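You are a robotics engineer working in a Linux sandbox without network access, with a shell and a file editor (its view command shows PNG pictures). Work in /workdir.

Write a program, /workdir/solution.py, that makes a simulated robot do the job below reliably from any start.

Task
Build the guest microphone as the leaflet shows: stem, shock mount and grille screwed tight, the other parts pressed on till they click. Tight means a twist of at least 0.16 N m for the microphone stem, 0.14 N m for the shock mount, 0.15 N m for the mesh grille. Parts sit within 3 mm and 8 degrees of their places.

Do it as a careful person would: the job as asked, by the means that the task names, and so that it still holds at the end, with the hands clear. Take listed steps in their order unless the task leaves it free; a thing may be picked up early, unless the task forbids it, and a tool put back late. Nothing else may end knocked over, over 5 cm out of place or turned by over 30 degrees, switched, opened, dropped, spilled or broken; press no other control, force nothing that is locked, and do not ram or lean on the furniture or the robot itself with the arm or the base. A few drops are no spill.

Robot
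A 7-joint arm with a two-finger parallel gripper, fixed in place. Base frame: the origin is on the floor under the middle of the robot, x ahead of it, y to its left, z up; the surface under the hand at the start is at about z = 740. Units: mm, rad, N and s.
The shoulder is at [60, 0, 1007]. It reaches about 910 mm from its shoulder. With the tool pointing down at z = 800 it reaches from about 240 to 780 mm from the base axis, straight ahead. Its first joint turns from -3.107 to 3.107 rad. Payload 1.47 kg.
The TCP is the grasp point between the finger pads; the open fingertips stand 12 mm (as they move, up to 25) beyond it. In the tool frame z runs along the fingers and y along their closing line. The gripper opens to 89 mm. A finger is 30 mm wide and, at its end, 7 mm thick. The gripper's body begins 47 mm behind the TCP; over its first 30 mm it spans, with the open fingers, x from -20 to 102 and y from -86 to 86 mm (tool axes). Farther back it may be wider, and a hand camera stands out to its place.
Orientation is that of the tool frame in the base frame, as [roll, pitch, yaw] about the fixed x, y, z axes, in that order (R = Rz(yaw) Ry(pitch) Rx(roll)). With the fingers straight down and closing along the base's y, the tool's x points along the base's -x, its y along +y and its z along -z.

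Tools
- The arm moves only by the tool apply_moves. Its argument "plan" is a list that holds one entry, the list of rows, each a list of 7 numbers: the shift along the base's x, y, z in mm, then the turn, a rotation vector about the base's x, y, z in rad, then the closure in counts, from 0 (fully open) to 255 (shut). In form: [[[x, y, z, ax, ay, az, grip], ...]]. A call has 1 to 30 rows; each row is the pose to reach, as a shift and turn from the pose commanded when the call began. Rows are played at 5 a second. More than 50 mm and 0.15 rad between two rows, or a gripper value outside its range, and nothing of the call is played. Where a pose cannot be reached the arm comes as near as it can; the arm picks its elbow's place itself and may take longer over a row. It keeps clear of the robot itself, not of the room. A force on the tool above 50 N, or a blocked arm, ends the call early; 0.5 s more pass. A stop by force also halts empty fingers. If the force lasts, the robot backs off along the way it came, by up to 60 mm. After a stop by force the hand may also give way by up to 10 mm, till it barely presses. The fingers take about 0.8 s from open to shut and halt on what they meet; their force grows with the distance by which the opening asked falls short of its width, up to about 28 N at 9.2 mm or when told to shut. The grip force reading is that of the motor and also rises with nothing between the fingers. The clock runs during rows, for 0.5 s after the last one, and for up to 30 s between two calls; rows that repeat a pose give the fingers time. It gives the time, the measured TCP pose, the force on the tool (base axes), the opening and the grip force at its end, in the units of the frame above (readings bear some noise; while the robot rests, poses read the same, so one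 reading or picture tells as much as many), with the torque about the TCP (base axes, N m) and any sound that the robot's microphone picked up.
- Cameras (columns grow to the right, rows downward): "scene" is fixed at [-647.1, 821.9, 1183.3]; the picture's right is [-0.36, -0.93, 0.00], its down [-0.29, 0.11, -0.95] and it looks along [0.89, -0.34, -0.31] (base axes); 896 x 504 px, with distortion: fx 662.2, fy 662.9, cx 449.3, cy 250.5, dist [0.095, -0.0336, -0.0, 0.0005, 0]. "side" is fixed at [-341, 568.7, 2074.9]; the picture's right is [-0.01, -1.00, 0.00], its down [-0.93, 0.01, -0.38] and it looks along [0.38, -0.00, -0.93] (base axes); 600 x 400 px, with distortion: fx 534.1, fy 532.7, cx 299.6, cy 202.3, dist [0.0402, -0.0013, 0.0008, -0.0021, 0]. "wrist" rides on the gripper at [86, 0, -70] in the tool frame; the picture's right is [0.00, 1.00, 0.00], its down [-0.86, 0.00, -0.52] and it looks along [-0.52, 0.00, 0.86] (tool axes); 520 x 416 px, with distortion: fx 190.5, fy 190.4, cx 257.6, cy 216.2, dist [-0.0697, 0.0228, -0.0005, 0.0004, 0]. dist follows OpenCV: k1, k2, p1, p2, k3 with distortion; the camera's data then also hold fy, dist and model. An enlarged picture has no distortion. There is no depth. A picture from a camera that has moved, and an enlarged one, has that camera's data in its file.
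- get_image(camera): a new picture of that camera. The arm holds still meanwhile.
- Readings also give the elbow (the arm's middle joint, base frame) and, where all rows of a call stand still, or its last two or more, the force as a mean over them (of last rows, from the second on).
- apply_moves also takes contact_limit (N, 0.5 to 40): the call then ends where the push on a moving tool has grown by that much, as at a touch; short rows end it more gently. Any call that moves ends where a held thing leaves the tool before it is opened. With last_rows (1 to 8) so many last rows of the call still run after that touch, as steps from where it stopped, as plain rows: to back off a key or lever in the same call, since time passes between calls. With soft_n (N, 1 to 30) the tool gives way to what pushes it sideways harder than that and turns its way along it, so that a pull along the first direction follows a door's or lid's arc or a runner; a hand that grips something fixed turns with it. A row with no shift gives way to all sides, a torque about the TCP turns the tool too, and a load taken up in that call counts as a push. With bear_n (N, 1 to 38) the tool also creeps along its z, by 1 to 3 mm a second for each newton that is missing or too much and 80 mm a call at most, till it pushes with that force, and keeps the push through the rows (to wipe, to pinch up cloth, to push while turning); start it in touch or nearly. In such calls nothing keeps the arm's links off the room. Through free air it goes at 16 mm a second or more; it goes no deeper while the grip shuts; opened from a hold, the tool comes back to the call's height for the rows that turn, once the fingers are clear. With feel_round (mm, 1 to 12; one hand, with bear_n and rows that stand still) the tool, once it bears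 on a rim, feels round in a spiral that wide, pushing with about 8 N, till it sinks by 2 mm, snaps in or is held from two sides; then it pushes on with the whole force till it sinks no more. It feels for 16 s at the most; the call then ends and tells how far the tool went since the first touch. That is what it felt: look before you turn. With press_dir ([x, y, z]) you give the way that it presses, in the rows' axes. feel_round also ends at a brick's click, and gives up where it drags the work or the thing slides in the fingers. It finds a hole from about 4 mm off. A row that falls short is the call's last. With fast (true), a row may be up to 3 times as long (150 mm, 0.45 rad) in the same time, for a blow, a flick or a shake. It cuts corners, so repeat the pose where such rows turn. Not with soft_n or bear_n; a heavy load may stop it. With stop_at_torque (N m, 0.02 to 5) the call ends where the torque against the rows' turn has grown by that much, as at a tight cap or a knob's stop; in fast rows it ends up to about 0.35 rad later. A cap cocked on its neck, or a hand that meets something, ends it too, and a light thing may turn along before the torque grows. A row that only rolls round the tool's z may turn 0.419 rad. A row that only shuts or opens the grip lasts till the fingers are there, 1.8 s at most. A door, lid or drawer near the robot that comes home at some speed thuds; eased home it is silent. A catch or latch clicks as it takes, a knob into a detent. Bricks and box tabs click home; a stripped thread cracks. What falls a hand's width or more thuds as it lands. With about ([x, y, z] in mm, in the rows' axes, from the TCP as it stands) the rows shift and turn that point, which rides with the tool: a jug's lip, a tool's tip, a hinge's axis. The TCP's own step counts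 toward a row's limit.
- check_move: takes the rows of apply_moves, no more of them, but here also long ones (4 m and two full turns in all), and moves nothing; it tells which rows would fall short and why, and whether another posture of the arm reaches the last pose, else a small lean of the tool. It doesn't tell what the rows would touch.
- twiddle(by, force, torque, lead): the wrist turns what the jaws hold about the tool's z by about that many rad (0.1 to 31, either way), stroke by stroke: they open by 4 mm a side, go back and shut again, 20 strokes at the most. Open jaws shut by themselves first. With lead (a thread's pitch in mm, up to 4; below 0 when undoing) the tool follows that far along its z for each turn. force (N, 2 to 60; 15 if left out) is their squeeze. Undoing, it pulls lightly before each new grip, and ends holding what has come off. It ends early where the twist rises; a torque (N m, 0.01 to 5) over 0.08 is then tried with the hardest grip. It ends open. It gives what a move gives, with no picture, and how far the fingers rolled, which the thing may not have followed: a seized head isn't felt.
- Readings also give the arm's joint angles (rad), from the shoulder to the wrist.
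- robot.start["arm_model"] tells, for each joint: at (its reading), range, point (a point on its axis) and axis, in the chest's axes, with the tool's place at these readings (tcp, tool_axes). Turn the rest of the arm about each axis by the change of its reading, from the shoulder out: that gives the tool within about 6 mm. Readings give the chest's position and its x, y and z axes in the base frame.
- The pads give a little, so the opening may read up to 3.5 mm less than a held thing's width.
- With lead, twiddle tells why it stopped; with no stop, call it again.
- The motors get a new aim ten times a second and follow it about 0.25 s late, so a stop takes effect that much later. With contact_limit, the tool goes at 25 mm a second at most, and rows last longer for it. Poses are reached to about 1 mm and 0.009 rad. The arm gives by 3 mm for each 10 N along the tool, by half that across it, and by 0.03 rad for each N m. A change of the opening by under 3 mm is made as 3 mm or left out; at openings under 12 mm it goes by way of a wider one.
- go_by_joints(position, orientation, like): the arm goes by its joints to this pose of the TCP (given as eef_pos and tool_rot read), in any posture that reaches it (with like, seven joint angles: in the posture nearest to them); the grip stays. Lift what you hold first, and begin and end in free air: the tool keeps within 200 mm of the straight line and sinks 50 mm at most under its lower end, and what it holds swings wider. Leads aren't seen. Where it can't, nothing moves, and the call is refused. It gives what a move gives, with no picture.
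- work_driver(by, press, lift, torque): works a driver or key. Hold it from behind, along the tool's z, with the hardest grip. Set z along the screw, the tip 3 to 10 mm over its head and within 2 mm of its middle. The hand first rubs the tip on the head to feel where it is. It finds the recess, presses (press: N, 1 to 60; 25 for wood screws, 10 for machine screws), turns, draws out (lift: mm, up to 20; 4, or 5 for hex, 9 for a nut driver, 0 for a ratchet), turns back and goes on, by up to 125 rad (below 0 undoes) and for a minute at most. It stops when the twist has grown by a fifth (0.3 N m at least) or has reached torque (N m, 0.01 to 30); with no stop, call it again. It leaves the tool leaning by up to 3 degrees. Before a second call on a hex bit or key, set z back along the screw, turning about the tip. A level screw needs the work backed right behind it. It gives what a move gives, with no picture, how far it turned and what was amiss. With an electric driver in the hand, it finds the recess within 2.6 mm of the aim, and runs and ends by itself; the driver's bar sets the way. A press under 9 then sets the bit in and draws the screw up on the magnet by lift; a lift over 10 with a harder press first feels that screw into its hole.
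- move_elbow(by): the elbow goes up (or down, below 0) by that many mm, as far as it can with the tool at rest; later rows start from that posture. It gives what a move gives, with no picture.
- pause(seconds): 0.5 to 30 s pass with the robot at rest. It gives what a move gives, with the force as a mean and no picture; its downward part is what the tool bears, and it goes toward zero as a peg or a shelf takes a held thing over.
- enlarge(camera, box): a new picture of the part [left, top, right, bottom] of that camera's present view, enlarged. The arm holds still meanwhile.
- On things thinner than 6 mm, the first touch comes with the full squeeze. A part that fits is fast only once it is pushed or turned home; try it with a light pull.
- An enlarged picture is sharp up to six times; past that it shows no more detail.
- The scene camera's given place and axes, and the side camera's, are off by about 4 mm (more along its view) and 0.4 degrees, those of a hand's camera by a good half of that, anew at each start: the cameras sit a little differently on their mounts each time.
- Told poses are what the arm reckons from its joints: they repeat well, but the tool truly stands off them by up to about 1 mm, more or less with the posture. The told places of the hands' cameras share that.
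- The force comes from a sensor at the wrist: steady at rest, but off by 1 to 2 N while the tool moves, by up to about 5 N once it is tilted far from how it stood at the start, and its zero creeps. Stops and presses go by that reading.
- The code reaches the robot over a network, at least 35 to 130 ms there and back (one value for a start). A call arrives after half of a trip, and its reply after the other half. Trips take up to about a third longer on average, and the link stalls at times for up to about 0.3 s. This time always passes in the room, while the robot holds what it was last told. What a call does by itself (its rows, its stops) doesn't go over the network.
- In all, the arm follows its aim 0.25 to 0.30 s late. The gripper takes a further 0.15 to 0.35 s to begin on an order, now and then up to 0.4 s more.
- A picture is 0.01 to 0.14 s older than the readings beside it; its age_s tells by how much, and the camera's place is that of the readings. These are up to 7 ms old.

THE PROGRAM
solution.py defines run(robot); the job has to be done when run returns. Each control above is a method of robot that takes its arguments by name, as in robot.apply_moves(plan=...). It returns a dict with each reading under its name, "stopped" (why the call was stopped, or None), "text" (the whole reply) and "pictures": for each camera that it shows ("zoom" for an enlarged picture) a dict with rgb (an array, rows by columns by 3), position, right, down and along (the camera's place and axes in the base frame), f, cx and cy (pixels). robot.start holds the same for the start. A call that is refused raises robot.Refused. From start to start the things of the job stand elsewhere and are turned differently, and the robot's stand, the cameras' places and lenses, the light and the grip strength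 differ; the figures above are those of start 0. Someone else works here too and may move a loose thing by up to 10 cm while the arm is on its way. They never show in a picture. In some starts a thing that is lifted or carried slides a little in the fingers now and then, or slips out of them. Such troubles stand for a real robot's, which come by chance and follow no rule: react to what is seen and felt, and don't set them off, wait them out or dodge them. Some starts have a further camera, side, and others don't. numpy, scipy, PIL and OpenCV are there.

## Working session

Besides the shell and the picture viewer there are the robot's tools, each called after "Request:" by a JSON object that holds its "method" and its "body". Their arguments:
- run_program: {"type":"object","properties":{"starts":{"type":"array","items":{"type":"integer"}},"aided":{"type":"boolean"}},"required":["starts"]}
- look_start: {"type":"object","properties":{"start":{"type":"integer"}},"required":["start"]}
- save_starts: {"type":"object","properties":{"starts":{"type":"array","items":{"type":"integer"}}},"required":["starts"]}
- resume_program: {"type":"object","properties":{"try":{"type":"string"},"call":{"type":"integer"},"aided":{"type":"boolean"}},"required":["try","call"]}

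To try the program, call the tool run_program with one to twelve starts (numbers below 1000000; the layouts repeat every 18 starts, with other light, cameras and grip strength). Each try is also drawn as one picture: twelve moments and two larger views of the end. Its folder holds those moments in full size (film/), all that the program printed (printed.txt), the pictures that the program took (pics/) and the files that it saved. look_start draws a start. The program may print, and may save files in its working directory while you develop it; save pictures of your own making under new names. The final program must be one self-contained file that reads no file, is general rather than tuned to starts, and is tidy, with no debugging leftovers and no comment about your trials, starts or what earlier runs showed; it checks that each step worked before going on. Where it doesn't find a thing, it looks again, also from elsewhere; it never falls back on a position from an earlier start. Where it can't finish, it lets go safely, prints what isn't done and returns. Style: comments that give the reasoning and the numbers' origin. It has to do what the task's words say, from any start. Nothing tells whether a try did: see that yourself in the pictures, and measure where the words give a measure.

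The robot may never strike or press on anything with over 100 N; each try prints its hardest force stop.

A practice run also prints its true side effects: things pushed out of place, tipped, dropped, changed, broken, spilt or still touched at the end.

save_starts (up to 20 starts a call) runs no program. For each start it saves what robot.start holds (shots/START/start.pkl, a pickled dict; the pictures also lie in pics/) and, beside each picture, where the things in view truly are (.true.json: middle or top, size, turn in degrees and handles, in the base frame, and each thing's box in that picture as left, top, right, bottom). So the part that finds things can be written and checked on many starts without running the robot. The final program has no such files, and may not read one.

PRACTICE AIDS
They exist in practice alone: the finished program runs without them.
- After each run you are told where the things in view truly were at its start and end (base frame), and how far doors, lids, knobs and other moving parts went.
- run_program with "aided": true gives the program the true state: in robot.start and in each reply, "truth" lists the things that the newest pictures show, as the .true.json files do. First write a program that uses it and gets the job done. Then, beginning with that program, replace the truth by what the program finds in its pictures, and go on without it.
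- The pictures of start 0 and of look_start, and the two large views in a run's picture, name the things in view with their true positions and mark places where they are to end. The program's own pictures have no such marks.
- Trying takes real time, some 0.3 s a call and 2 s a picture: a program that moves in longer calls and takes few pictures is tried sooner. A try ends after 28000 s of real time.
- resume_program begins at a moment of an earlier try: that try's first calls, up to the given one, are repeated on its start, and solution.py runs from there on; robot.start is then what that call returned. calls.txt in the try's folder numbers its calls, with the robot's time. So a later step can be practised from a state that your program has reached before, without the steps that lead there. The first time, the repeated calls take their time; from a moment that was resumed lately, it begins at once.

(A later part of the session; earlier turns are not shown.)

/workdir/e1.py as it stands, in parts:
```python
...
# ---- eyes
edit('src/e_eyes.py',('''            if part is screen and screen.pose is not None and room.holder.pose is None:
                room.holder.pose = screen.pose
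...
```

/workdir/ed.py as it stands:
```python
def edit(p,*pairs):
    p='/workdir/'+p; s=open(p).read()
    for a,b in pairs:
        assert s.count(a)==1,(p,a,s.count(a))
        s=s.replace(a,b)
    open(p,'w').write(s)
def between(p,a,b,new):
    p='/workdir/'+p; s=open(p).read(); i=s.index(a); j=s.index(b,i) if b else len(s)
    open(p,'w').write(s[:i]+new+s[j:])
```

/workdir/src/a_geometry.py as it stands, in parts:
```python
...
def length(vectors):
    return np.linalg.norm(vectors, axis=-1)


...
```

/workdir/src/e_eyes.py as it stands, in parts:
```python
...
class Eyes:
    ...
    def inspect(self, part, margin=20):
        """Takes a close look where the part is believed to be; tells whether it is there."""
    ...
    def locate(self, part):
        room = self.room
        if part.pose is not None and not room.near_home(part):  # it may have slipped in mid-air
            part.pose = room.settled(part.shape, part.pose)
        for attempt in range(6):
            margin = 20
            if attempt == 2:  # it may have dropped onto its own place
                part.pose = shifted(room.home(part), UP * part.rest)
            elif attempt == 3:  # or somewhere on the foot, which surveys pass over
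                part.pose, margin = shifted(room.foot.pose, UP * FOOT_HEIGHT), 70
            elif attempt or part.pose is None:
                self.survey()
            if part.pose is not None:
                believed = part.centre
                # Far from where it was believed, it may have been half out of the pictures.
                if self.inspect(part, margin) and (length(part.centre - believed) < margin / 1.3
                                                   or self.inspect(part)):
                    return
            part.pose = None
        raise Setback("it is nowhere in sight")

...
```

```bash
cd /workdir && cat src/f_job.py
```

```text
# ----------------------------------------------------------------------------------------------
# The job
# ----------------------------------------------------------------------------------------------

STANDOFF = 70.0  # the hand stops this far back from a grip, to look once more
HOVER = 45.0  # from this far over its entry, a held part does not hide what it goes on
ROLL_LIMIT = 2.7  # strokes stay 0.35 rad short of the last joint's stops
TURNS = 3  # of each thread


def holds_of(part):
    """Poses that the part may have in the tool frame, each with the width between the pads."""
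    for width, waist, spins, reaches, slants in part.grips:
        for slant, reach, higher, spin in product(np.radians(slants), reaches, (0, 4), spins):
            hold = (pose(UP * (tip_reach(width) - reach)) @ turned(EY, np.pi - slant)
                    @ pose(-UP * (waist + higher)) @ turned(UP, np.pi * spin))
            if part.shape.distance(hold, hand_points(width + 3), 5).min() > 0.5:
                yield hold, width


def alike(part, frame):
    """The poses in which the part looks as it does in this one."""
    if not part.round:
        return frame[None]
    level = np.cross(UP, axis_of(frame)) @ frame[:3, :3]  # as y lies in a grip from above
    return frame @ turned(UP, np.arctan2(level[1], level[0]) + full_circle(32))


def backed(tools, distances):
    """Each tool pose, drawn back along its fingers by each of the distances."""
    return tools[:, None] @ pose(-np.outer(distances, UP))


def raised(tools, heights):
    return shifted(tools[:, None], np.outer(heights, UP))


def open_hand(width, gap):
    """The hand opened round a width, as far forward as its tips come when they shut on it."""
    opening = width + 2 * gap
    return hand_points(opening) + UP * max(0, tip_reach(width) - tip_reach(opening))


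class Builder:
    def __init__(self, robot):
        self.room = Room()
        self.arm = Arm(robot, self.room)
        self.eyes = Eyes(robot, self.arm, self.room)
        self.tries = 0  # to put the part on with the present grip
        self.uses = Counter()  # of each hold, on the present part
        self.missed = np.zeros(3)  # where the last look before a grip did not show the part

    # Planning

    def grip_paths(self, part, hold, width, gap):
        """Ways down to the part for this hold, each ending with the lift."""
        tools = alike(part, part.pose) @ inv(hold)
        paths = np.concatenate([backed(tools, (STANDOFF, 40, 15, 0)), raised(tools, [STANDOFF])], 1)
        lean = np.pi - tilt_of(tools)
        return self.arm.ranked(paths[lean < 0.9], open_hand(width, gap), gap - 2,
                               merits=-20 * lean[lean < 0.9])

    def seat_paths(self, part, hold, width, spare=2.0):
        """Ways down to the part's place for this hold, each ending with the retreat. Before the
        grip they are planned with room to spare, since the true hold will differ a little."""
        tools = alike(part, self.room.home(part)) @ pose(UP * (part.rest - spare)) @ inv(hold)
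        # The way begins 12 mm aside, lest the rings of what is built be taken for the part's own.
        paths = np.concatenate([raised(tools @ pose(EY * 12), [part.entry - part.rest + HOVER]),
                                raised(tools, (20, 0)), backed(tools, (30, STANDOFF))], 1)
        return self.arm.ranked(paths, open_hand(width, 5), 1.0 + spare, ignore=[part])

    def parking_paths(self, part, hold, width):
        """Ways to set the part down on free board: upright if the hold allows that, else lying
        with its top away from the robot, which is how it is best taken up again."""
        room = self.room

        def paths_to(poses, merits):
            tools = poses.reshape(-1, 4, 4) @ inv(hold)
            paths = np.concatenate([raised(tools, (STANDOFF, 30, 0)), backed(tools, [STANDOFF])], 1)
            return self.arm.ranked(paths, open_hand(width, 5), 6, ignore=[part], merits=merits)

        def paths_to_spots(turns):
            poses = room.settled(part.shape, outward[:, None] @ stances(part.shape, turns))
            return paths_to(poses, np.repeat(merits[best], poses.shape[1]))

        spots = carry(room.board.pose, grid(np.arange(-240, 241, 40), np.arange(-80, 81, 40), [25]))
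        air = room.distance(spots, ignore=[part], horizon=80)
        reach = length(spots[:, :2] - self.arm.kinematics.points[0, :2])
        merits = air.clip(0, 80) / 2 - np.abs(reach - 480) / 10
        best = [index for index in np.argsort(-merits) if air[index] > part.shape.radius + 8][:12]
        outward = pose(spots[best], np.outer(np.arctan2(spots[best, 1], spots[best, 0]), UP))
        if part.round:
            upright = paths_to_spots(turned(UP, full_circle(16)))
        else:  # the pop screen stands only in its holder
            upright = paths_to(room.holder.pose, 0)
        lying = turned(UP, np.linspace(-1.5, 1.5, 7)) @ turned(EY, np.pi / 2)
        return upright if len(upright) else paths_to_spots(lying[:, None] @ turned(UP, [0, np.pi]))

    def approach(self, part):
        """Opens the hand and brings it before the part, with the handiest hold that can put the
        part on, or else with one that can set it down better. A hold that has twice come to
        nothing is passed over. Gives the grip's pose, the hold and its width."""
        arm = self.arm
        holds = [(hold, width) for hold, width in holds_of(part) if self.uses[hold.tobytes()] < 2]
        # The fingers keep 8 mm from its sides, or as little as 3 where its neighbours crowd it.
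        aims = [*product([self.seat_paths], (8, 4.5)), *product([self.parking_paths], (8, 4.5, 3))]
        for (onward, gap), (hold, width) in product(aims, holds):
            paths = self.grip_paths(part, hold, width, gap)
            if len(paths) and len(onward(part, hold, width)):
                arm.set_opening(width + 2 * gap)
                path = arm.go_to_first(paths)
                if path is not None:
                    return path[3], hold, width
        raise Setback("the hand can't get at it")

    # Taking and leaving

    def pick(self, part):
        arm, eyes = self.arm, self.eyes
        grip, hold, width = self.approach(part)
        part.pose = grip @ hold
        # Steel can mirror the board so well that from one side it shows few edges. So where it was
        # missed before, and a search has since found it right there, this look does not count.
        there = eyes.check(part, eyes.look_at(part), (0.7, 0.7, 0.2, 0.005, 0.005, 0.01))
        if not there and length(part.centre - self.missed) > 4:
            self.missed = part.centre
            raise Setback("it is no longer where it was")
        grip = part.pose @ inv(hold)
        arm.slide(grip @ pose(-UP * (STANDOFF - 10)))
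        arm.feel(grip @ pose(-UP * 6))
        if length(place_of(arm.tool) - place_of(grip)) > 9:
            eyes.in_doubt = True
            raise Setback("the fingers touched something on the way down")
        arm.feel(grip, pace=2.5)
        arm.held_width = width
        arm.set_opening(part.squeeze)
        if not (part.squeeze or width) - 5 < arm.opening < width + 2.5:  # pads give by 3.5 mm
            raise Setback(f"the fingers closed to {arm.opening:.0f} mm instead of on it")
        # The pads have centred it, but along them it is where it was seen.
        off = step_between(hold, inv(arm.tool) @ part.pose) * (1, 0, 1, 0, 1, 0)
        arm.take_hold(part, stepped(hold, off))
        arm.clicked, self.tries = False, 0
        self.uses[hold.tobytes()] += 1
        if not self.lift(self.way_in(part)):
            raise Setback("it did not come up with the fingers")

    def way_in(self, part):
        """The shift that brings the held part in from the board's edge as it rises, as far as
        there is room. It is carried over the board, since the table ends close beside that."""
        arm = self.arm
        for shift in np.outer((1, 0.6, 0.3), self.room.inward(part.centre)):
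            steps = np.r_[np.linspace(UP * 10, UP * 40 + shift, 6)[1:], [UP * 110 + shift]]
            if len(arm.ranked(shifted(arm.tool, steps)[None], arm.moving_points(), 12)):
                return shift
        return 0

    def lift(self, shift=0):
        """Raises the held part by 40 mm, pulling only lightly; tells whether it came. From its
        place, where it may sit askew, it comes off along its axis."""
        arm, start, part = self.arm, self.arm.tool, self.arm.held
        way = axis_of(part.pose) if self.room.near_home(part) and tilt_of(part.pose) < 0.6 else UP
        if (arm.feel(shifted(start, way * 10), pace=1.5, force=6)
                or arm.feel(shifted(start, way * 40 + shift), force=8)):
            return False
        # The opening tells whether a hard part is still there, but not whether the foam is.
        return not part.squeeze or self.eyes.check_hold([self.eyes.look_at(part)])

    def let_go(self):
        """Opens the fingers by 5 mm a side and draws them back along their length."""
        self.arm.release(5)
        self.arm.slide(self.arm.tool @ pose(-UP * STANDOFF))

    def park(self, part):
        """Sets the held part down on the board."""
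        arm = self.arm
        path = arm.go_to_first(self.parking_paths(part, arm.hold, arm.held_width))
        if path is None:
            raise Setback("there is no room to set it down")
        place = path[2] @ arm.hold
        self.eyes.check_hold([self.eyes.look_at(part)])
        tool = place @ inv(arm.hold)
        arm.slide(shifted(tool, UP * (STANDOFF - 10)))
        if not arm.feel(shifted(tool, UP * 8)):
            arm.feel(shifted(tool, -UP * 6), pace=1.5)
        if not part.round and tilt_of(place) < 0.5 and self.above(tool) > part.entry / 2:
            self.hop(part, tool)  # it has missed the holder's slot
        self.let_go()

    # Putting a part on

    def sight_seat(self, part, whole_foot):
        """Measures, in the same pictures, the held part and what it is to go on. Gives the tool's
        pose in which the part is home."""
        room, eyes = self.room, self.eyes
        ends = np.stack([place_of(room.home(part)) + UP * part.entry, place_of(part.pose)])
        close = eyes.zoom(ends.mean(0), length(ends[1] - ends[0]) / 3 + 32)
        if not eyes.check_hold([close, eyes.look_at(part)]):
            raise Setback("it does not sit in the fingers as it was taken")
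        if whole_foot:
            if not eyes.check(room.foot, eyes.look_at(room.foot), 2 * LEVEL_SPREAD, if_hidden=True):
                eyes.in_doubt = True
                raise Setback("the foot is no longer where it was")
            room.place_foot(room.foot.pose)
        # The nearest edges tell best where the mouth is: from the bottom up, shift the foot to
        # agree with each thing on it.
        for below in map(copy, [room.foot, *(room.built if part.round else [])][-3:]):
            before = place_of(below.pose)
            eyes.check(below, close, (2, 2, 0, 0, 0, 0))
            room.place_foot(shifted(room.foot.pose, place_of(below.pose) - before))
        homes = alike(part, room.home(part))
        home = homes[np.argmin(length(step_between(part.pose, homes)[:, 3:]))]
        return home @ inv(self.arm.hold)

    def above(self, tool):
        """How far the hand is over this pose."""
        return self.arm.tool[2, 3] - tool[2, 3]

    def insert(self, part):
        """Lowers the held part onto its stud or into its socket, as far as it goes by itself."""
        arm = self.arm
        self.tries += 1
        path = arm.go_to_first(self.seat_paths(part, arm.hold, arm.held_width, 0))
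        if path is None:
            raise Setback("there is no way to its place")
        for height, whole_foot in ((12, True), (3, False)):
            tool = self.sight_seat(part, whole_foot)
            change = step_between(path[2], tool)
            if length(change[:2]) > 15 or length(change[3:]) > 0.2:  # more than the plan allows for
                self.tries += part.round  # this one now hangs by the pads' tips: set it down
                raise Setback("it has shifted in the fingers")
            if arm.feel(shifted(tool, UP * (part.entry + height)), force=6):
                raise Setback("it touched something on the way down")
        arm.slide(shifted(tool, UP * (part.entry + 3)))  # once more, to take up the arm's play
        if part.squeeze:
            # Squeezed, the foam binds on the grille's dome; let go, it slides down by itself.
            with suppress(Slipped):
                arm.feel(shifted(tool, UP * (part.entry - 14)), pace=1.0, force=2.5)
            self.let_go()
            part.pose = shifted(self.room.home(part), UP * part.rest)
        elif not (self.lower(part, tool) or (self.rub if part.round else self.hop)(part, tool)):
            raise Setback("it did not go on")

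    def lower(self, part, tool):
        """Lowers the part towards the tool's pose till it touches; tells whether it went in."""
        if not self.arm.feel(shifted(tool, -UP * 4), pace=1.5):
            self.eyes.in_doubt = True
            raise Setback("it met nothing where its place was")
        return self.above(tool) < part.rest + 2.5  # rims lie 4.5 mm or more over the rest

    def rub(self, part, tool):
        """Searches on from a rim; tells whether the part went in. Mostly it hangs on the mouth's
        chamfer, where a yielding push is enough and a spiral would only drag the foot about."""
        arm, rim = self.arm, self.above(tool)
        for force, manner in ((4, {"soft_n": 1}), (8, {"feel_round": 4})):
            arm.bear(force, 7, **manner)
            height = self.above(tool)
            arm.relax(force)
            if height < part.rest + (4.5 if rim - height > 2.5 else 2.5):
                arm.feel(shifted(arm.tool, UP * (height - self.above(tool))), pace=1.5)
                return True
        return False

    def hop(self, part, tool):
        """Rubbing would swing the pop screen in the fingers, so it hops from spot to spot of a
        spiral. They lie 1 mm apart, for a slot with 0.5 mm to spare on each side."""
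        rim = self.above(tool)
        for count in range(1, 16):
            aim = shifted(tool, turned(UP, 2.4 * count)[:3, 0] * 0.55 * np.sqrt(count))
            self.arm.slide(shifted(aim, UP * (rim + 2)))
            if self.lower(part, aim) or rim - self.above(tool) > part.entry / 2:
                return True
        return False

    def is_on(self, part):
        """Whether the part is on its place, fast or not. Its height is seen to about 3 mm. The
        foam may hang askew on the grille; a touch from above then lets it drop."""
        off = place_of(part.pose) - place_of(self.room.home(part))
        aside, highest, tilt = (6, part.entry, 0.3) if part.squeeze else (4, part.rest + 3.5, 0.14)
        return length(off[:2]) < aside and -5 < off[2] < highest and tilt_of(part.pose) < tilt

    def confirm(self, part):
        seen = self.eyes.check(part, self.eyes.look_at(part), (0.7, 0.7, 1.5, 0.01, 0.01, 0.01))
        if not (seen and self.is_on(part)):
            self.eyes.in_doubt |= not part.squeeze  # the work on it may have shifted the foot
            raise Setback("it is not to be seen on its place")

    def come_over(self, part, opening, tips):
        """Brings the fingers over a part that is on its place, along its axis, and checks that it
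        is there. Gives the tool's pose with the fingertips at a height over its underside."""
        arm = self.arm
        place = place_of(part.pose) + UP * (tips + tip_reach(opening))
        tools = pose(place, np.outer(full_circle(16), UP)) @ HAND_DOWN
        arm.set_opening(opening)
        path = arm.go_to_first(
            arm.ranked(raised(tools, (STANDOFF, 30, 0)), hand_points(opening), 2, ignore=[part]))
        if path is None:
            raise Setback("the hand can't get over it")
        before = place_of(part.pose)
        self.confirm(part)
        return shifted(path[-1], (place_of(part.pose) - before) * (1, 1, 0))

    # Making it fast

    def free_roll(self, part, width):
        """The widest range of the last joint through which the hand can roll where it is."""
        arm = self.arm
        angles = np.linspace(-ROLL_LIMIT, ROLL_LIMIT, 37)
        tools = arm.tool @ turned(UP, angles - arm.joints[6])
        joints = np.tile(arm.joints, (len(angles), 1))
        free = arm.gaps(tools, joints, hand_points(width + 10), [part])[0].min(1) > 2
        here = np.argmin(np.abs(angles - arm.joints[6]))
        run = angles[free & (np.cumsum(~free) == np.cumsum(~free)[here])]
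        if len(run) < 6:
            raise Setback("there is no room to turn it")
        return run[0], run[-1]

    def roll(self, angle, pace, lead=0.0, **options):
        """Rolls the hand clockwise, following a thread down; tells whether a stop ended that."""
        count = int(np.ceil(abs(angle) / pace))
        angles = np.arange(1, count + 1) / count * angle
        return self.arm.play(np.outer(angles, [0, 0, -lead / (2 * np.pi), 0, 0, -1]), **options)

    def screw(self, part):
        """Turns the part home, stroke by stroke, and on till the twist is well over the mark."""
        arm, width, tips = self.arm, part.grips[0].width, part.grips[0].waist - 12
        aside = length((place_of(arm.tool) - place_of(self.room.home(part)))[:2])
        if arm.held and tilt_of(arm.hold) > np.pi - 0.1 and aside < 4:  # the hand is on its axis
            arm.held = None
        else:
            if arm.held:
                self.let_go()
            if arm.feel(self.come_over(part, width + 12, tips + 1)):
                raise Setback("the fingers touched something on the way down")
        first, last = self.free_roll(part, width)
        axis, arm.held_width = place_of(arm.tool) * (1, 1, 0), width
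        turned_by, creep, twists = 0.0, 0, [0.0]
        while turned_by < 2 * np.pi * (TURNS + 2):
            arm.set_opening(width + 10)
            while arm.joints[6] > first + 0.15:
                self.roll(max(first - arm.joints[6], -2.9), 0.4)
            left = max(0, TURNS - turned_by / (2 * np.pi)) * part.lead
            height = self.room.home(part)[2, 3] + left + tips + tip_reach(width)
            arm.slide(pose(axis + UP * height, UP * (heading_of(arm.tool) + np.pi)) @ HAND_DOWN)
            unloaded = arm.reply["moment"][2]
            arm.set_opening(0)
            if abs(arm.opening - width) > 4:
                raise Setback("it is not between the fingers")
            while arm.joints[6] < last - 0.1:
                start, heading = arm.joints[6], heading_of(arm.tool)
                if creep:  # the twist rises over a third of a radian, up to a hard stop
                    self.roll(0.035, 1, part.lead)
                    creep -= 1
                elif self.roll(min(last - start, 2.9), 0.4 if turned_by < 13 else 0.1, part.lead,
                               stop_at_torque=0.08):
                    creep = 8
                turned_by += wrapped(heading - heading_of(arm.tool))
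                twists.append(arm.reply["moment"][2] - unloaded)
                if twists[-1] > 0.07:
                    creep = 4
                # Readings scatter by about 0.02 N m, hence two of them and a third to spare.
                if min(twists[-2:]) > 1.35 * part.twist or twists[-1] > 2.5 * part.twist:
                    self.let_go()
                    return
        raise Setback("it turns without getting tight")

    def bear_down(self, travel):
        """Presses ever harder, up to the most that a push fit needs, till the part clicks or the
        hand has sunk by the travel."""
        arm, top = self.arm, self.arm.tool[2, 3]
        for force in (6, 11, 16, 21, 26, 31):
            arm.bear(force, 7, soft_n=1)
            if arm.clicked or top - arm.tool[2, 3] > travel:
                break
        arm.relax(force)

    def press(self, part):
        """Presses the part home: in the grip or, if it slides in that, with the fingertips."""
        arm = self.arm
        if arm.held:
            arm.held = None
            self.bear_down(part.rest + 1)
            self.let_go()
        if not arm.clicked:
            tool = self.come_over(part, part.pin, part.crown)
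            depth = part.pose[2, 3] - self.room.home(part)[2, 3]
            if not arm.feel(shifted(tool, UP * 6)):
                arm.feel(shifted(tool, -UP * (depth + 5)), pace=1.5)
            self.bear_down(depth + 8)
            arm.slide(shifted(arm.tool, UP * STANDOFF))
        if not arm.clicked:
            raise Setback("it did not click")

    # The whole

    def advance(self, part):
        """Takes the part as far as it can be taken in one go; tells whether it is home."""
        arm = self.arm
        if self.eyes.in_doubt:
            self.eyes.survey()
        if not arm.held:
            self.eyes.locate(part)
            if not self.is_on(part):
                self.pick(part)
        if arm.held:
            if self.tries >= 2 or not len(self.seat_paths(part, arm.hold, arm.held_width, 0)):
                self.park(part)
                return False
            self.insert(part)
        if part.twist:
            self.screw(part)
        else:
            self.press(part)
        part.pose = self.room.home(part)
        self.confirm(part)
        return True

    def back_off(self):
        """Gets clear after a setback: with the part, unless that is gone or caught."""
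        arm = self.arm
        with suppress(Setback):
            if arm.held and self.lift():
                return
            arm.release(6)
            arm.withdraw(-45 * axis_of(arm.tool))

    def retire(self):
        """Sets down what is still held, and takes the hand clear."""
        for _ in range(3):
            with suppress(Setback):
                if self.arm.held:
                    self.park(self.arm.held)
                self.arm.withdraw(UP * 40)
                return

    def install(self, part):
        self.arm.clicked = False
        self.uses.clear()
        for attempt in range(12):
            self.eyes.in_doubt |= attempt % 4 == 3 and not self.arm.held
            try:
                if self.advance(part):
                    self.room.built.append(part)
                    self.room.place_foot(self.room.foot.pose)
                    return
            except Setback as setback:
                print(f"{part.name}: {setback}")
                self.back_off()
        raise Setback(f"the {part.name} could not be put on")


def run(robot):
    builder = Builder(robot)
    try:
        for part in builder.room.parts:
            builder.install(part)
    except Setback as setback:
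        print(f"Stopped: {setback}.")
    builder.retire()
    missing = [part.name for part in builder.room.parts if part not in builder.room.built]
    print(f"Not done: {', '.join(missing)}." if missing else "The microphone is built.")
```

```bash
cd /workdir && PYTHONPATH=. python - <<'E'
from ed import *
edit('src/e_eyes.py',("""                if self.inspect(part, margin) and (length(part.centre - believed) < margin / 1.3
                                                   or self.inspect(part)):""","""                if self.inspect(part, margin) and (length(part.centre - believed) < 15
                                                   or self.inspect(part)):"""))
E
cat src/b_things.py; ls runs/080_start326/pics | sed -n '1,30p' | tr '\n' ' '
```

```text
# ----------------------------------------------------------------------------------------------
# Shapes: one description serves to see a thing and to keep clear of it
# ----------------------------------------------------------------------------------------------

BOARD, WOOD, STEEL, BLACK, GREY, WHITE, BLUE, GOLD, ORANGE, CAVITY = range(10)


class Loft:
    """A rectangular core (none, for a round thing), swept up z with a changing radius round it.

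    The profile lists (radius, height, colour of the surface that ends there), from the middle of
    the underside to the middle of the top. A hole is drawn as a dark disc over its mouth.
    """

    def __init__(self, profile, core=(0, 0), at=(0, 0, 0), turn=(0, 0, 0)):
        self.frame, self.core = pose(at, turn), np.array(core, float)
        self.corners = np.array([(0, profile[0][1])] + [corner[:2] for corner in profile], float)
        self.colours = [corner[2] for corner in profile]
        self.inner, self.outward = self._ring()
        along = unit(np.diff(self.corners, axis=0))
        self.normals = [self.outward * rise - UP * spread for spread, rise in along]

    def moved(self, shift):
        other = copy(self)
        other.frame = shifted(self.frame, shift)
        return other

    def _ring(self):
        """Points round the core, and the outward direction at each."""
        inner, angles = [], []
        signs = np.array([[1, 1], [-1, 1], [-1, -1], [1, -1], [1, 1]])
        for quarter, (here, onward) in enumerate(zip(signs * self.core, signs[1:] * self.core)):
            side = np.linspace(here, onward, int(length(onward - here) / 2) + 1)[1:]
            inner += [here] * 17 + list(side)
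            angles += list(quarter + np.arange(17) / 16) + [quarter + 1] * len(side)
        angles, flat = np.array(angles) * np.pi / 2, np.zeros(len(angles))
        return np.c_[inner, flat], np.c_[np.cos(angles), np.sin(angles), flat]

    def _rim(self, index):
        radius, height = self.corners[index]
        return self.inner * (radius > 0) + self.outward * radius + UP * height

    def _rows(self, band, spacing):
        low, high = self._rim(band), self._rim(band + 1)
        return [low + (high - low) * t for t in midpoints(length(high - low).max(), spacing)]

    @staticmethod
    def _thinned(row, spacing):
        along = np.append(0, np.cumsum(length(np.diff(row, axis=0))))
        return np.searchsorted(along, midpoints(along[-1], spacing) * along[-1])

    def _placed(self, points, directions, *numbers):
        columns = [carry(self.frame, points)] + [d @ self.frame[:3, :3].T for d in directions]
        return np.column_stack(columns + [np.broadcast_to(n, len(points)) for n in numbers])

    def spots(self, spacing):
        """Surface samples as rows of point, normal, colour and area."""
        for band, colour in enumerate(self.colours):
            rows = self._rows(band, spacing)
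            width = length(self._rim(band + 1) - self._rim(band)).mean() / len(rows)
            for row in rows:
                keep = self._thinned(row, spacing)
                area = width * length(np.diff(row, axis=0)).sum() / len(keep)
                yield self._placed(row[keep], [self.normals[band][keep]], colour, area)

    def edges(self, spacing):
        """Edge samples as rows of point, tangent, the two faces' normals, and whether the edge
        shows as a line when it is not on the outline."""
        for index in range(1, len(self.colours)):
            rim, below, above = self._rim(index), self.normals[index - 1], self.normals[index]
            keep = self._thinned(rim, min(spacing, 0.35 * (self.corners[index, 0] + self.core[0])))
            marked = self.colours[index - 1] != self.colours[index] or below[0] @ above[0] < 0.3
            tangents = np.cross(UP, self.outward[keep])
            yield self._placed(rim[keep], [tangents, below[keep], above[keep]], marked)
        for band, normals in enumerate(self.normals):
            if self.corners[band + 1, 1] - self.corners[band, 1] > 2.5:  # a wall can be an outline
                bends = length(np.roll(normals, -1, axis=0) - normals) > 1e-6
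                tangents = unit(self._rim(band + 1) - self._rim(band))[bends]
                faces = [normals[bends], np.roll(normals, -1, axis=0)[bends]]
                for row in self._rows(band, spacing):
                    yield self._placed(row[bends], [tangents, *faces], False)

    def distance(self, points):
        """Distance from the solid, below zero inside it."""
        local = carry(inv(self.frame), points)
        beyond = np.abs(local[:, :2]) - self.core
        radial = length(np.maximum(beyond, 0)) + np.minimum(beyond.max(1), 0)
        least = np.full(len(points), np.inf)
        for (r0, z0), (r1, z1) in zip(self.corners, self.corners[1:]):
            if z1 > z0:
                height = np.clip(local[:, 2], z0, z1)
                aside = radial - np.interp(height, (z0, z1), (r0, r1))
                over = local[:, 2] - height
                least = np.minimum(least, np.where(over, np.hypot(aside.clip(0), over), aside))
        return least


def block(size, colour, top=None, **placing):
    """A box that stands on its origin."""
    profile = [(0.2, 0, colour), (0.2, size[2], colour), (0, size[2], top or colour)]
    return Loft(profile, core=np.array(size[:2]) / 2 - 0.2, **placing)


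def farthest_out(points):
    """The points that stand out in some direction; they span the outline from any side."""
    directions = np.random.default_rng(0).normal(size=(400, 3))
    return np.unique(points[np.argmax(directions @ points.T, axis=1)], axis=0)


class Shape:
    def __init__(self, *lofts, spacing=2.5, weave=0.0):
        self.lofts = lofts
        self.weave = weave  # the pitch of a wire mesh on it
        spots = np.concatenate([row for loft in lofts for row in loft.spots(spacing)])
        outside = spots[:, :3] + 0.3 * spots[:, 3:6]  # leave out what another piece covers
        spots = spots[np.min([loft.distance(outside) for loft in lofts], axis=0) > 0]
        # 300 spots, drawn by area, are enough to score a pose by its colours.
        draw = np.random.default_rng(0).choice(len(spots), 300, p=spots[:, 7] / spots[:, 7].sum())
        self.spots, self.normals = spots[draw, :3], spots[draw, 3:6]
        self.colours = spots[draw, 6].astype(int)
        edges = [np.concatenate(list(loft.edges(spacing))) for loft in lofts]
        self.hulls = [farthest_out(rows[:, :3]) for rows in edges]
        edges = np.concatenate(edges)
        self.edges, self.tangents, self.before, self.after = np.split(edges[:, :12], 4, axis=1)
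        self.marked = edges[:, 12] > 0
        self.centre = (self.edges.min(0) + self.edges.max(0)) / 2
        self.radius = length(self.edges - self.centre).max()
        self.extremes = farthest_out(self.edges)

    def distance(self, frame, points, horizon):
        """Distance of points from the shape; beyond the horizon, from the ball round it."""
        local = carry(inv(frame), points.reshape(-1, 3))
        least = length(local - self.centre) - self.radius
        near = least < horizon
        least[near] = np.min([loft.distance(local[near]) for loft in self.lofts], axis=0)
        return least.reshape(points.shape[:-1])


# ----------------------------------------------------------------------------------------------
# The things. Sizes in mm are measured from close pictures.
# ----------------------------------------------------------------------------------------------

TABLE_Z = 740.0
BOARD_Z = 746.0
BOARD_SIZE = np.array([580.0, 260.0])
FOOT_CORE, FOOT_HEIGHT = (54, 26), 18
STUD_AT = np.array([28.0, 0.0, 0.0])  # on the foot
SOCKET_AT = np.array([-48.0, 0.0, 0.0])

BOARD_SHAPE = Shape(block((*BOARD_SIZE, BOARD_Z - TABLE_Z), BOARD), spacing=8)
HOLDER_SHAPE = Shape(block((32, 40, 16), GREY))
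LEAFLET_SHAPE = Shape(block((420, 306, 1), WHITE, at=(0, 76.5, 132.5), turn=EX * np.pi / 3),
                      spacing=8)
FOOT_SHAPE = Shape(
    Loft([(24, 0, BLACK), (26, 4, BLACK), (26, 15, BLACK), (25, 18, BLACK), (0, 18, GREY)],
         core=FOOT_CORE),
    block((18, 26, 16), BLACK, top=WHITE, at=SOCKET_AT + UP * 18),
    block((4.7, 12.8, 0.05), WHITE, top=BLACK, at=SOCKET_AT + UP * 34),
    Loft([(3.75, 18, STEEL), (3.75, 28, STEEL), (3, 29, STEEL), (0, 29, WHITE)], at=STUD_AT))
STEM_SHAPE = Shape(Loft([
    (15, 0, STEEL), (15, 19.5, STEEL), (8, 19.5, STEEL), (8, 56, STEEL), (11, 56, STEEL),
    (11, 60, STEEL), (3.75, 60, STEEL), (3.75, 70, STEEL), (0, 70, STEEL)]))
MOUNT_SHAPE = Shape(Loft([
    (15, 0, BLACK), (15, 14, BLACK), (29, 14, BLACK), (29, 43, BLACK), (28, 44, BLACK),
    (23, 44, GREY), (0, 44, BLACK)]))
BODY_SHAPE = Shape(Loft([
    (19, 0, BLUE), (21, 2, BLUE), (21, 34, BLUE), (21, 36, STEEL), (21, 71, BLUE), (21, 80, STEEL),
    (17.5, 80, BLUE), (17.5, 87, STEEL), (3.5, 87, STEEL), (3.5, 95, GOLD), (0, 95, GOLD)]))
CAPSULE_SHAPE = Shape(Loft([
    (4, 0, BLACK), (11, 0, GOLD), (11.5, 0.5, GOLD), (11.5, 21, GOLD), (10.5, 22, GOLD),
    (9, 22, GOLD), (0, 22, WHITE)]), spacing=1.8)
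GRILLE_SHAPE = Shape(Loft([
    (18, 0, BLACK), (21, 0, STEEL), (21, 10.5, STEEL), (21.5, 39, GREY), (19.5, 45, STEEL),
    (0, 46, WHITE)]), weave=3.2)
FOAM_SHAPE = Shape(Loft([
    (22, 0, CAVITY), (26.7, 0, ORANGE), (28.7, 2, ORANGE), (28.7, 45, ORANGE), (28, 50, ORANGE),
    (25.7, 54.5, ORANGE), (19, 57.3, ORANGE), (0, 58, ORANGE)]))
SCREEN_SHAPE = Shape(
    block((4, 12, 16), STEEL),
    block((12.5, 16, 26.5), BLACK, at=UP * 16),
    Loft([(2.75, 42.5, STEEL), (2.75, 142, STEEL), (0, 142, STEEL)]),
    Loft([(35, -4, GREY), (39, -4, BLACK), (40, -3, BLACK), (40, 3, BLACK), (39, 4, BLACK),
          (35, 4, BLACK), (0, 4, GREY)], at=UP * 182, turn=EY * np.pi / 2))


def stances(shape, *turns):
    """The shape turned in these ways, with its middle at the origin."""
    return np.concatenate([np.reshape(turn, (-1, 4, 4)) for turn in turns]) @ pose(-shape.centre)


@dataclass(eq=False)
class Thing:
    name: str
    shape: Shape
    stances: np.ndarray = None  # the ways in which it may be found resting, in the board's axes
    blob: float = 0.0  # radius of the patch of its colours that it makes from above
    shake: tuple = (4, 4, 3, 0.12, 0.12, 0.12)  # how far off (mm, rad) a guess at its pose may be
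    pose: np.ndarray = None  # None while its place is not known

    @property
    def centre(self):
        return carry(self.pose, self.shape.centre[None])[0]


# Degrees between the fingers and a part's axis, the handiest first. Over 0 the camera is towards
# the part's top; at 65 a lying part is taken with little lean, and stood up with the hand clear.
SLANTS = (0, -10, -20, -30, 15, 30, 40, 65, 78, 90, -90, 102, -102, 115, 140, 155)
# A way to take a part: the width between the pads, the height on its axis at which they take it,
# the turns about that axis (in half turns; at 0 they close along its y), how far the fingertips
# may reach past that point, and the slants.
Grip = namedtuple("Grip", "width waist spins reaches slants",
                  defaults=((0,), (12, 8.5, 5, 2.5), SLANTS))


@dataclass(eq=False)
class Part(Thing):
    seat: np.ndarray = None  # where the middle of its underside belongs, on the foot
    entry: float = 0.0  # how far over that it first meets what it goes on
    rest: float = 0.0  # how far over it the part comes to rest, till it is screwed or pressed
    grips: tuple = ()  # the first is the usual one, the others are for when it lies awkwardly
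    round: bool = True
    twist: float = 0.0  # that makes it tight (N m); none for a part that clicks
    lead: float = 0.0  # of its thread
    crown: float = 0.0  # the height of the face on which fingertips can press it
    pin: float = 0.0  # the room that they leave between them there
    squeeze: float = 0.0  # the opening that holds it; shut for all but the soft foam


def round_part(name, shape, blob, seat, **facts):
    """A part that may stand, lean over an edge of the board, stand on its head or lie."""
    quarters, sixteenths = turned(UP, full_circle(4)), turned(UP, full_circle(16))
    turns = (np.eye(4), quarters @ turned(EY, 0.25), turned(EY, np.pi),
             sixteenths @ turned(EY, np.pi / 2))
    return Part(name, shape, stances(shape, *turns), blob, seat=STUD_AT + UP * seat, **facts)


def make_parts():
    """The parts in the leaflet's order. Pads reach 12 mm past the waist, which leaves the
    fingertips 4 mm or more short of what the part goes on."""
    return [
        round_part("microphone stem", STEM_SHAPE, 18, seat=18, entry=11, rest=4.5,
                   grips=(Grip(30, 16), Grip(16, 38)), twist=0.16, lead=1.25),
        round_part("shock mount", MOUNT_SHAPE, 29, seat=78, entry=10, rest=4.5,
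                   grips=(Grip(58, 24),), twist=0.14, lead=1.25),
        round_part("microphone body", BODY_SHAPE, 28, seat=96, entry=26, rest=2,
                   grips=(Grip(42, 58), Grip(42, 40), Grip(42, 20)), crown=87, pin=16),
        # If it stands on its head, only the pads' corners can lay it down clear of the board.
        round_part("microphone capsule", CAPSULE_SHAPE, 12, seat=183, entry=8, rest=3,
                   grips=(Grip(23, 16), Grip(23, 12, (0,), (-3,), (140,))), crown=22),
        round_part("mesh grille", GRILLE_SHAPE, 21, seat=176, entry=29, rest=3.5,
                   grips=(Grip(43, 26),), twist=0.15, lead=1.0),
        # It is held well below its dome, which a squeeze would drive out of the fingers.
        round_part("foam cover", FOAM_SHAPE, 29, seat=178.5, entry=43.5, rest=2,
                   grips=(Grip(58, 33),), crown=58, squeeze=50),
        # It is taken by the faces of its disc or, if it has fallen flat, by the sides of its plug.
        Part("pop screen", SCREEN_SHAPE, stances(SCREEN_SHAPE, turned(UP, full_circle(24)[:12])),
             18, (4, 4, 0.5, 0.01, 0.01, 0.15), seat=SOCKET_AT + UP * 18.5, entry=15.5, rest=3,
             grips=(Grip(8, 206, (0.5, -0.5)), Grip(17, 31, (0, 1), (4, 1, -2))), round=False,
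             crown=222),
    ]


CELL = 4.0  # of the maps from above, which cover all that the arm can reach
MAP_CORNER = np.array([-900.0, -900.0])
MAP = np.pad(grid(*[np.arange(480) * CELL] * 2) + MAP_CORNER, [(0, 0), (0, 1)]).reshape(480, 480, 3)
CLUTTER_Z = TABLE_Z + 110  # unknown things count as this high; a heap of cloth is about 90


class Room:
    """Where things are believed to be."""

    def __init__(self):
        self.board = Thing("work board", BOARD_SHAPE)
        self.foot = Thing("microphone foot", FOOT_SHAPE)
        self.leaflet = Thing("leaflet", LEAFLET_SHAPE,
                             stances(LEAFLET_SHAPE, turned(UP, np.linspace(-0.6, 0.6, 11))), 0,
                             (15, 15, 0, 0, 0, 0.08))
        self.holder = Thing("pop screen's holder", HOLDER_SHAPE)
        # Lying flat, it is placed by the patch that its plug makes, and turned to suit the disc.
        flat = turned(UP, full_circle(72)) @ turned(EY, np.pi / 2) @ pose(-UP * 26)
        self.fallen_screen = Thing("pop screen", SCREEN_SHAPE, flat, 11,
                                   (2, 2, 2, 0.02, 0.02, 0.02))
        self.parts = make_parts()
        self.built = []  # the parts that are home
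        self.clutter = np.full(MAP.shape[:2], 1000.0)  # distance from anything unknown

    def known(self, but=()):
        things = [self.foot, self.leaflet, self.holder, *self.parts]
        return [thing for thing in things if thing.pose is not None and thing not in but]

    def home(self, part):
        return self.foot.pose @ pose(part.seat)

    def near_home(self, part):
        known = part.pose is not None and self.foot.pose is not None
        return known and length((part.centre - place_of(self.home(part)))[:2]) < 30

    def place_foot(self, frame):
        self.foot.pose = frame
        for part in self.built:
            part.pose = None if frame is None else self.home(part)

    def assembly(self):
        """The foot with all that is built on it, as one thing to look for."""
        shape = Shape(*FOOT_SHAPE.lofts,
                      *[loft.moved(part.seat) for part in self.built for loft in part.shape.lofts])
        return Thing(self.foot.name, shape, stances(shape, turned(UP, full_circle(24))), 55,
                     (10, 10, 0, 0, 0, 0.15))

    def on_board(self, points):
        """Points in the board's frame: x along it, y away from the robot."""
        return carry(inv(self.board.pose), points.reshape(-1, 3)).reshape(points.shape)

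    def beyond_board(self, points):
        """How far points lie outside the board's edge; below zero over the board."""
        return (np.abs(self.on_board(points)[..., :2]) - BOARD_SIZE / 2).max(-1)

    def inward(self, point):
        """The level shift that takes a point to at least 70 mm from the board's edges."""
        local, inner = self.on_board(point)[:2], BOARD_SIZE / 2 - 70
        return self.board.pose[:3, :2] @ (local.clip(-inner, inner) - local)

    def height(self, points):
        """Of points over the table or the board."""
        return points[..., 2] - np.where(self.beyond_board(points) < 0, BOARD_Z, TABLE_Z)

    def settled(self, shape, poses):
        """The poses, raised or lowered till the shape rests on the table, the board or the foot."""
        points = carry(poses, shape.extremes)
        heights = self.height(points)
        if self.foot.pose is not None:
            beyond = np.abs(carry(inv(self.foot.pose), points)[..., :2]) - FOOT_CORE
            heights -= FOOT_HEIGHT * (length(beyond.clip(0)) < 20)  # 5 mm in from its rim
        return shifted(poses, -heights.min(-1)[..., None] * UP)

    def distance(self, points, ignore=(), horizon=30):
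        """Distance of points from the nearest thing that stands on the table or the board."""
        cells = ((points[..., :2] - MAP_CORNER) / CELL).round().astype(int).clip(0, len(MAP) - 1)
        least = np.hypot(self.clutter[cells[..., 0], cells[..., 1]],
                         (points[..., 2] - CLUTTER_Z).clip(0))
        for thing in self.known(ignore):
            least = np.minimum(least, thing.shape.distance(thing.pose, points, horizon))
        return least
000_scene.json 000_scene.png 000_side.json 000_side.png 000_wrist.json 000_wrist.png 004_zoom.json 004_zoom.png 005_zoom.json 005_zoom.png 008_zoom.json 008_zoom.png 009_zoom.json 009_zoom.png 012_zoom.json 012_zoom.png 013_zoom.json 013_zoom.png 017_zoom.json 017_zoom.png 018_zoom.json 018_zoom.png 022_zoom.json 022_zoom.png 026_zoom.json 026_zoom.png 031_zoom.json 031_zoom.png 036_zoom.json 036_zoom.png 
```

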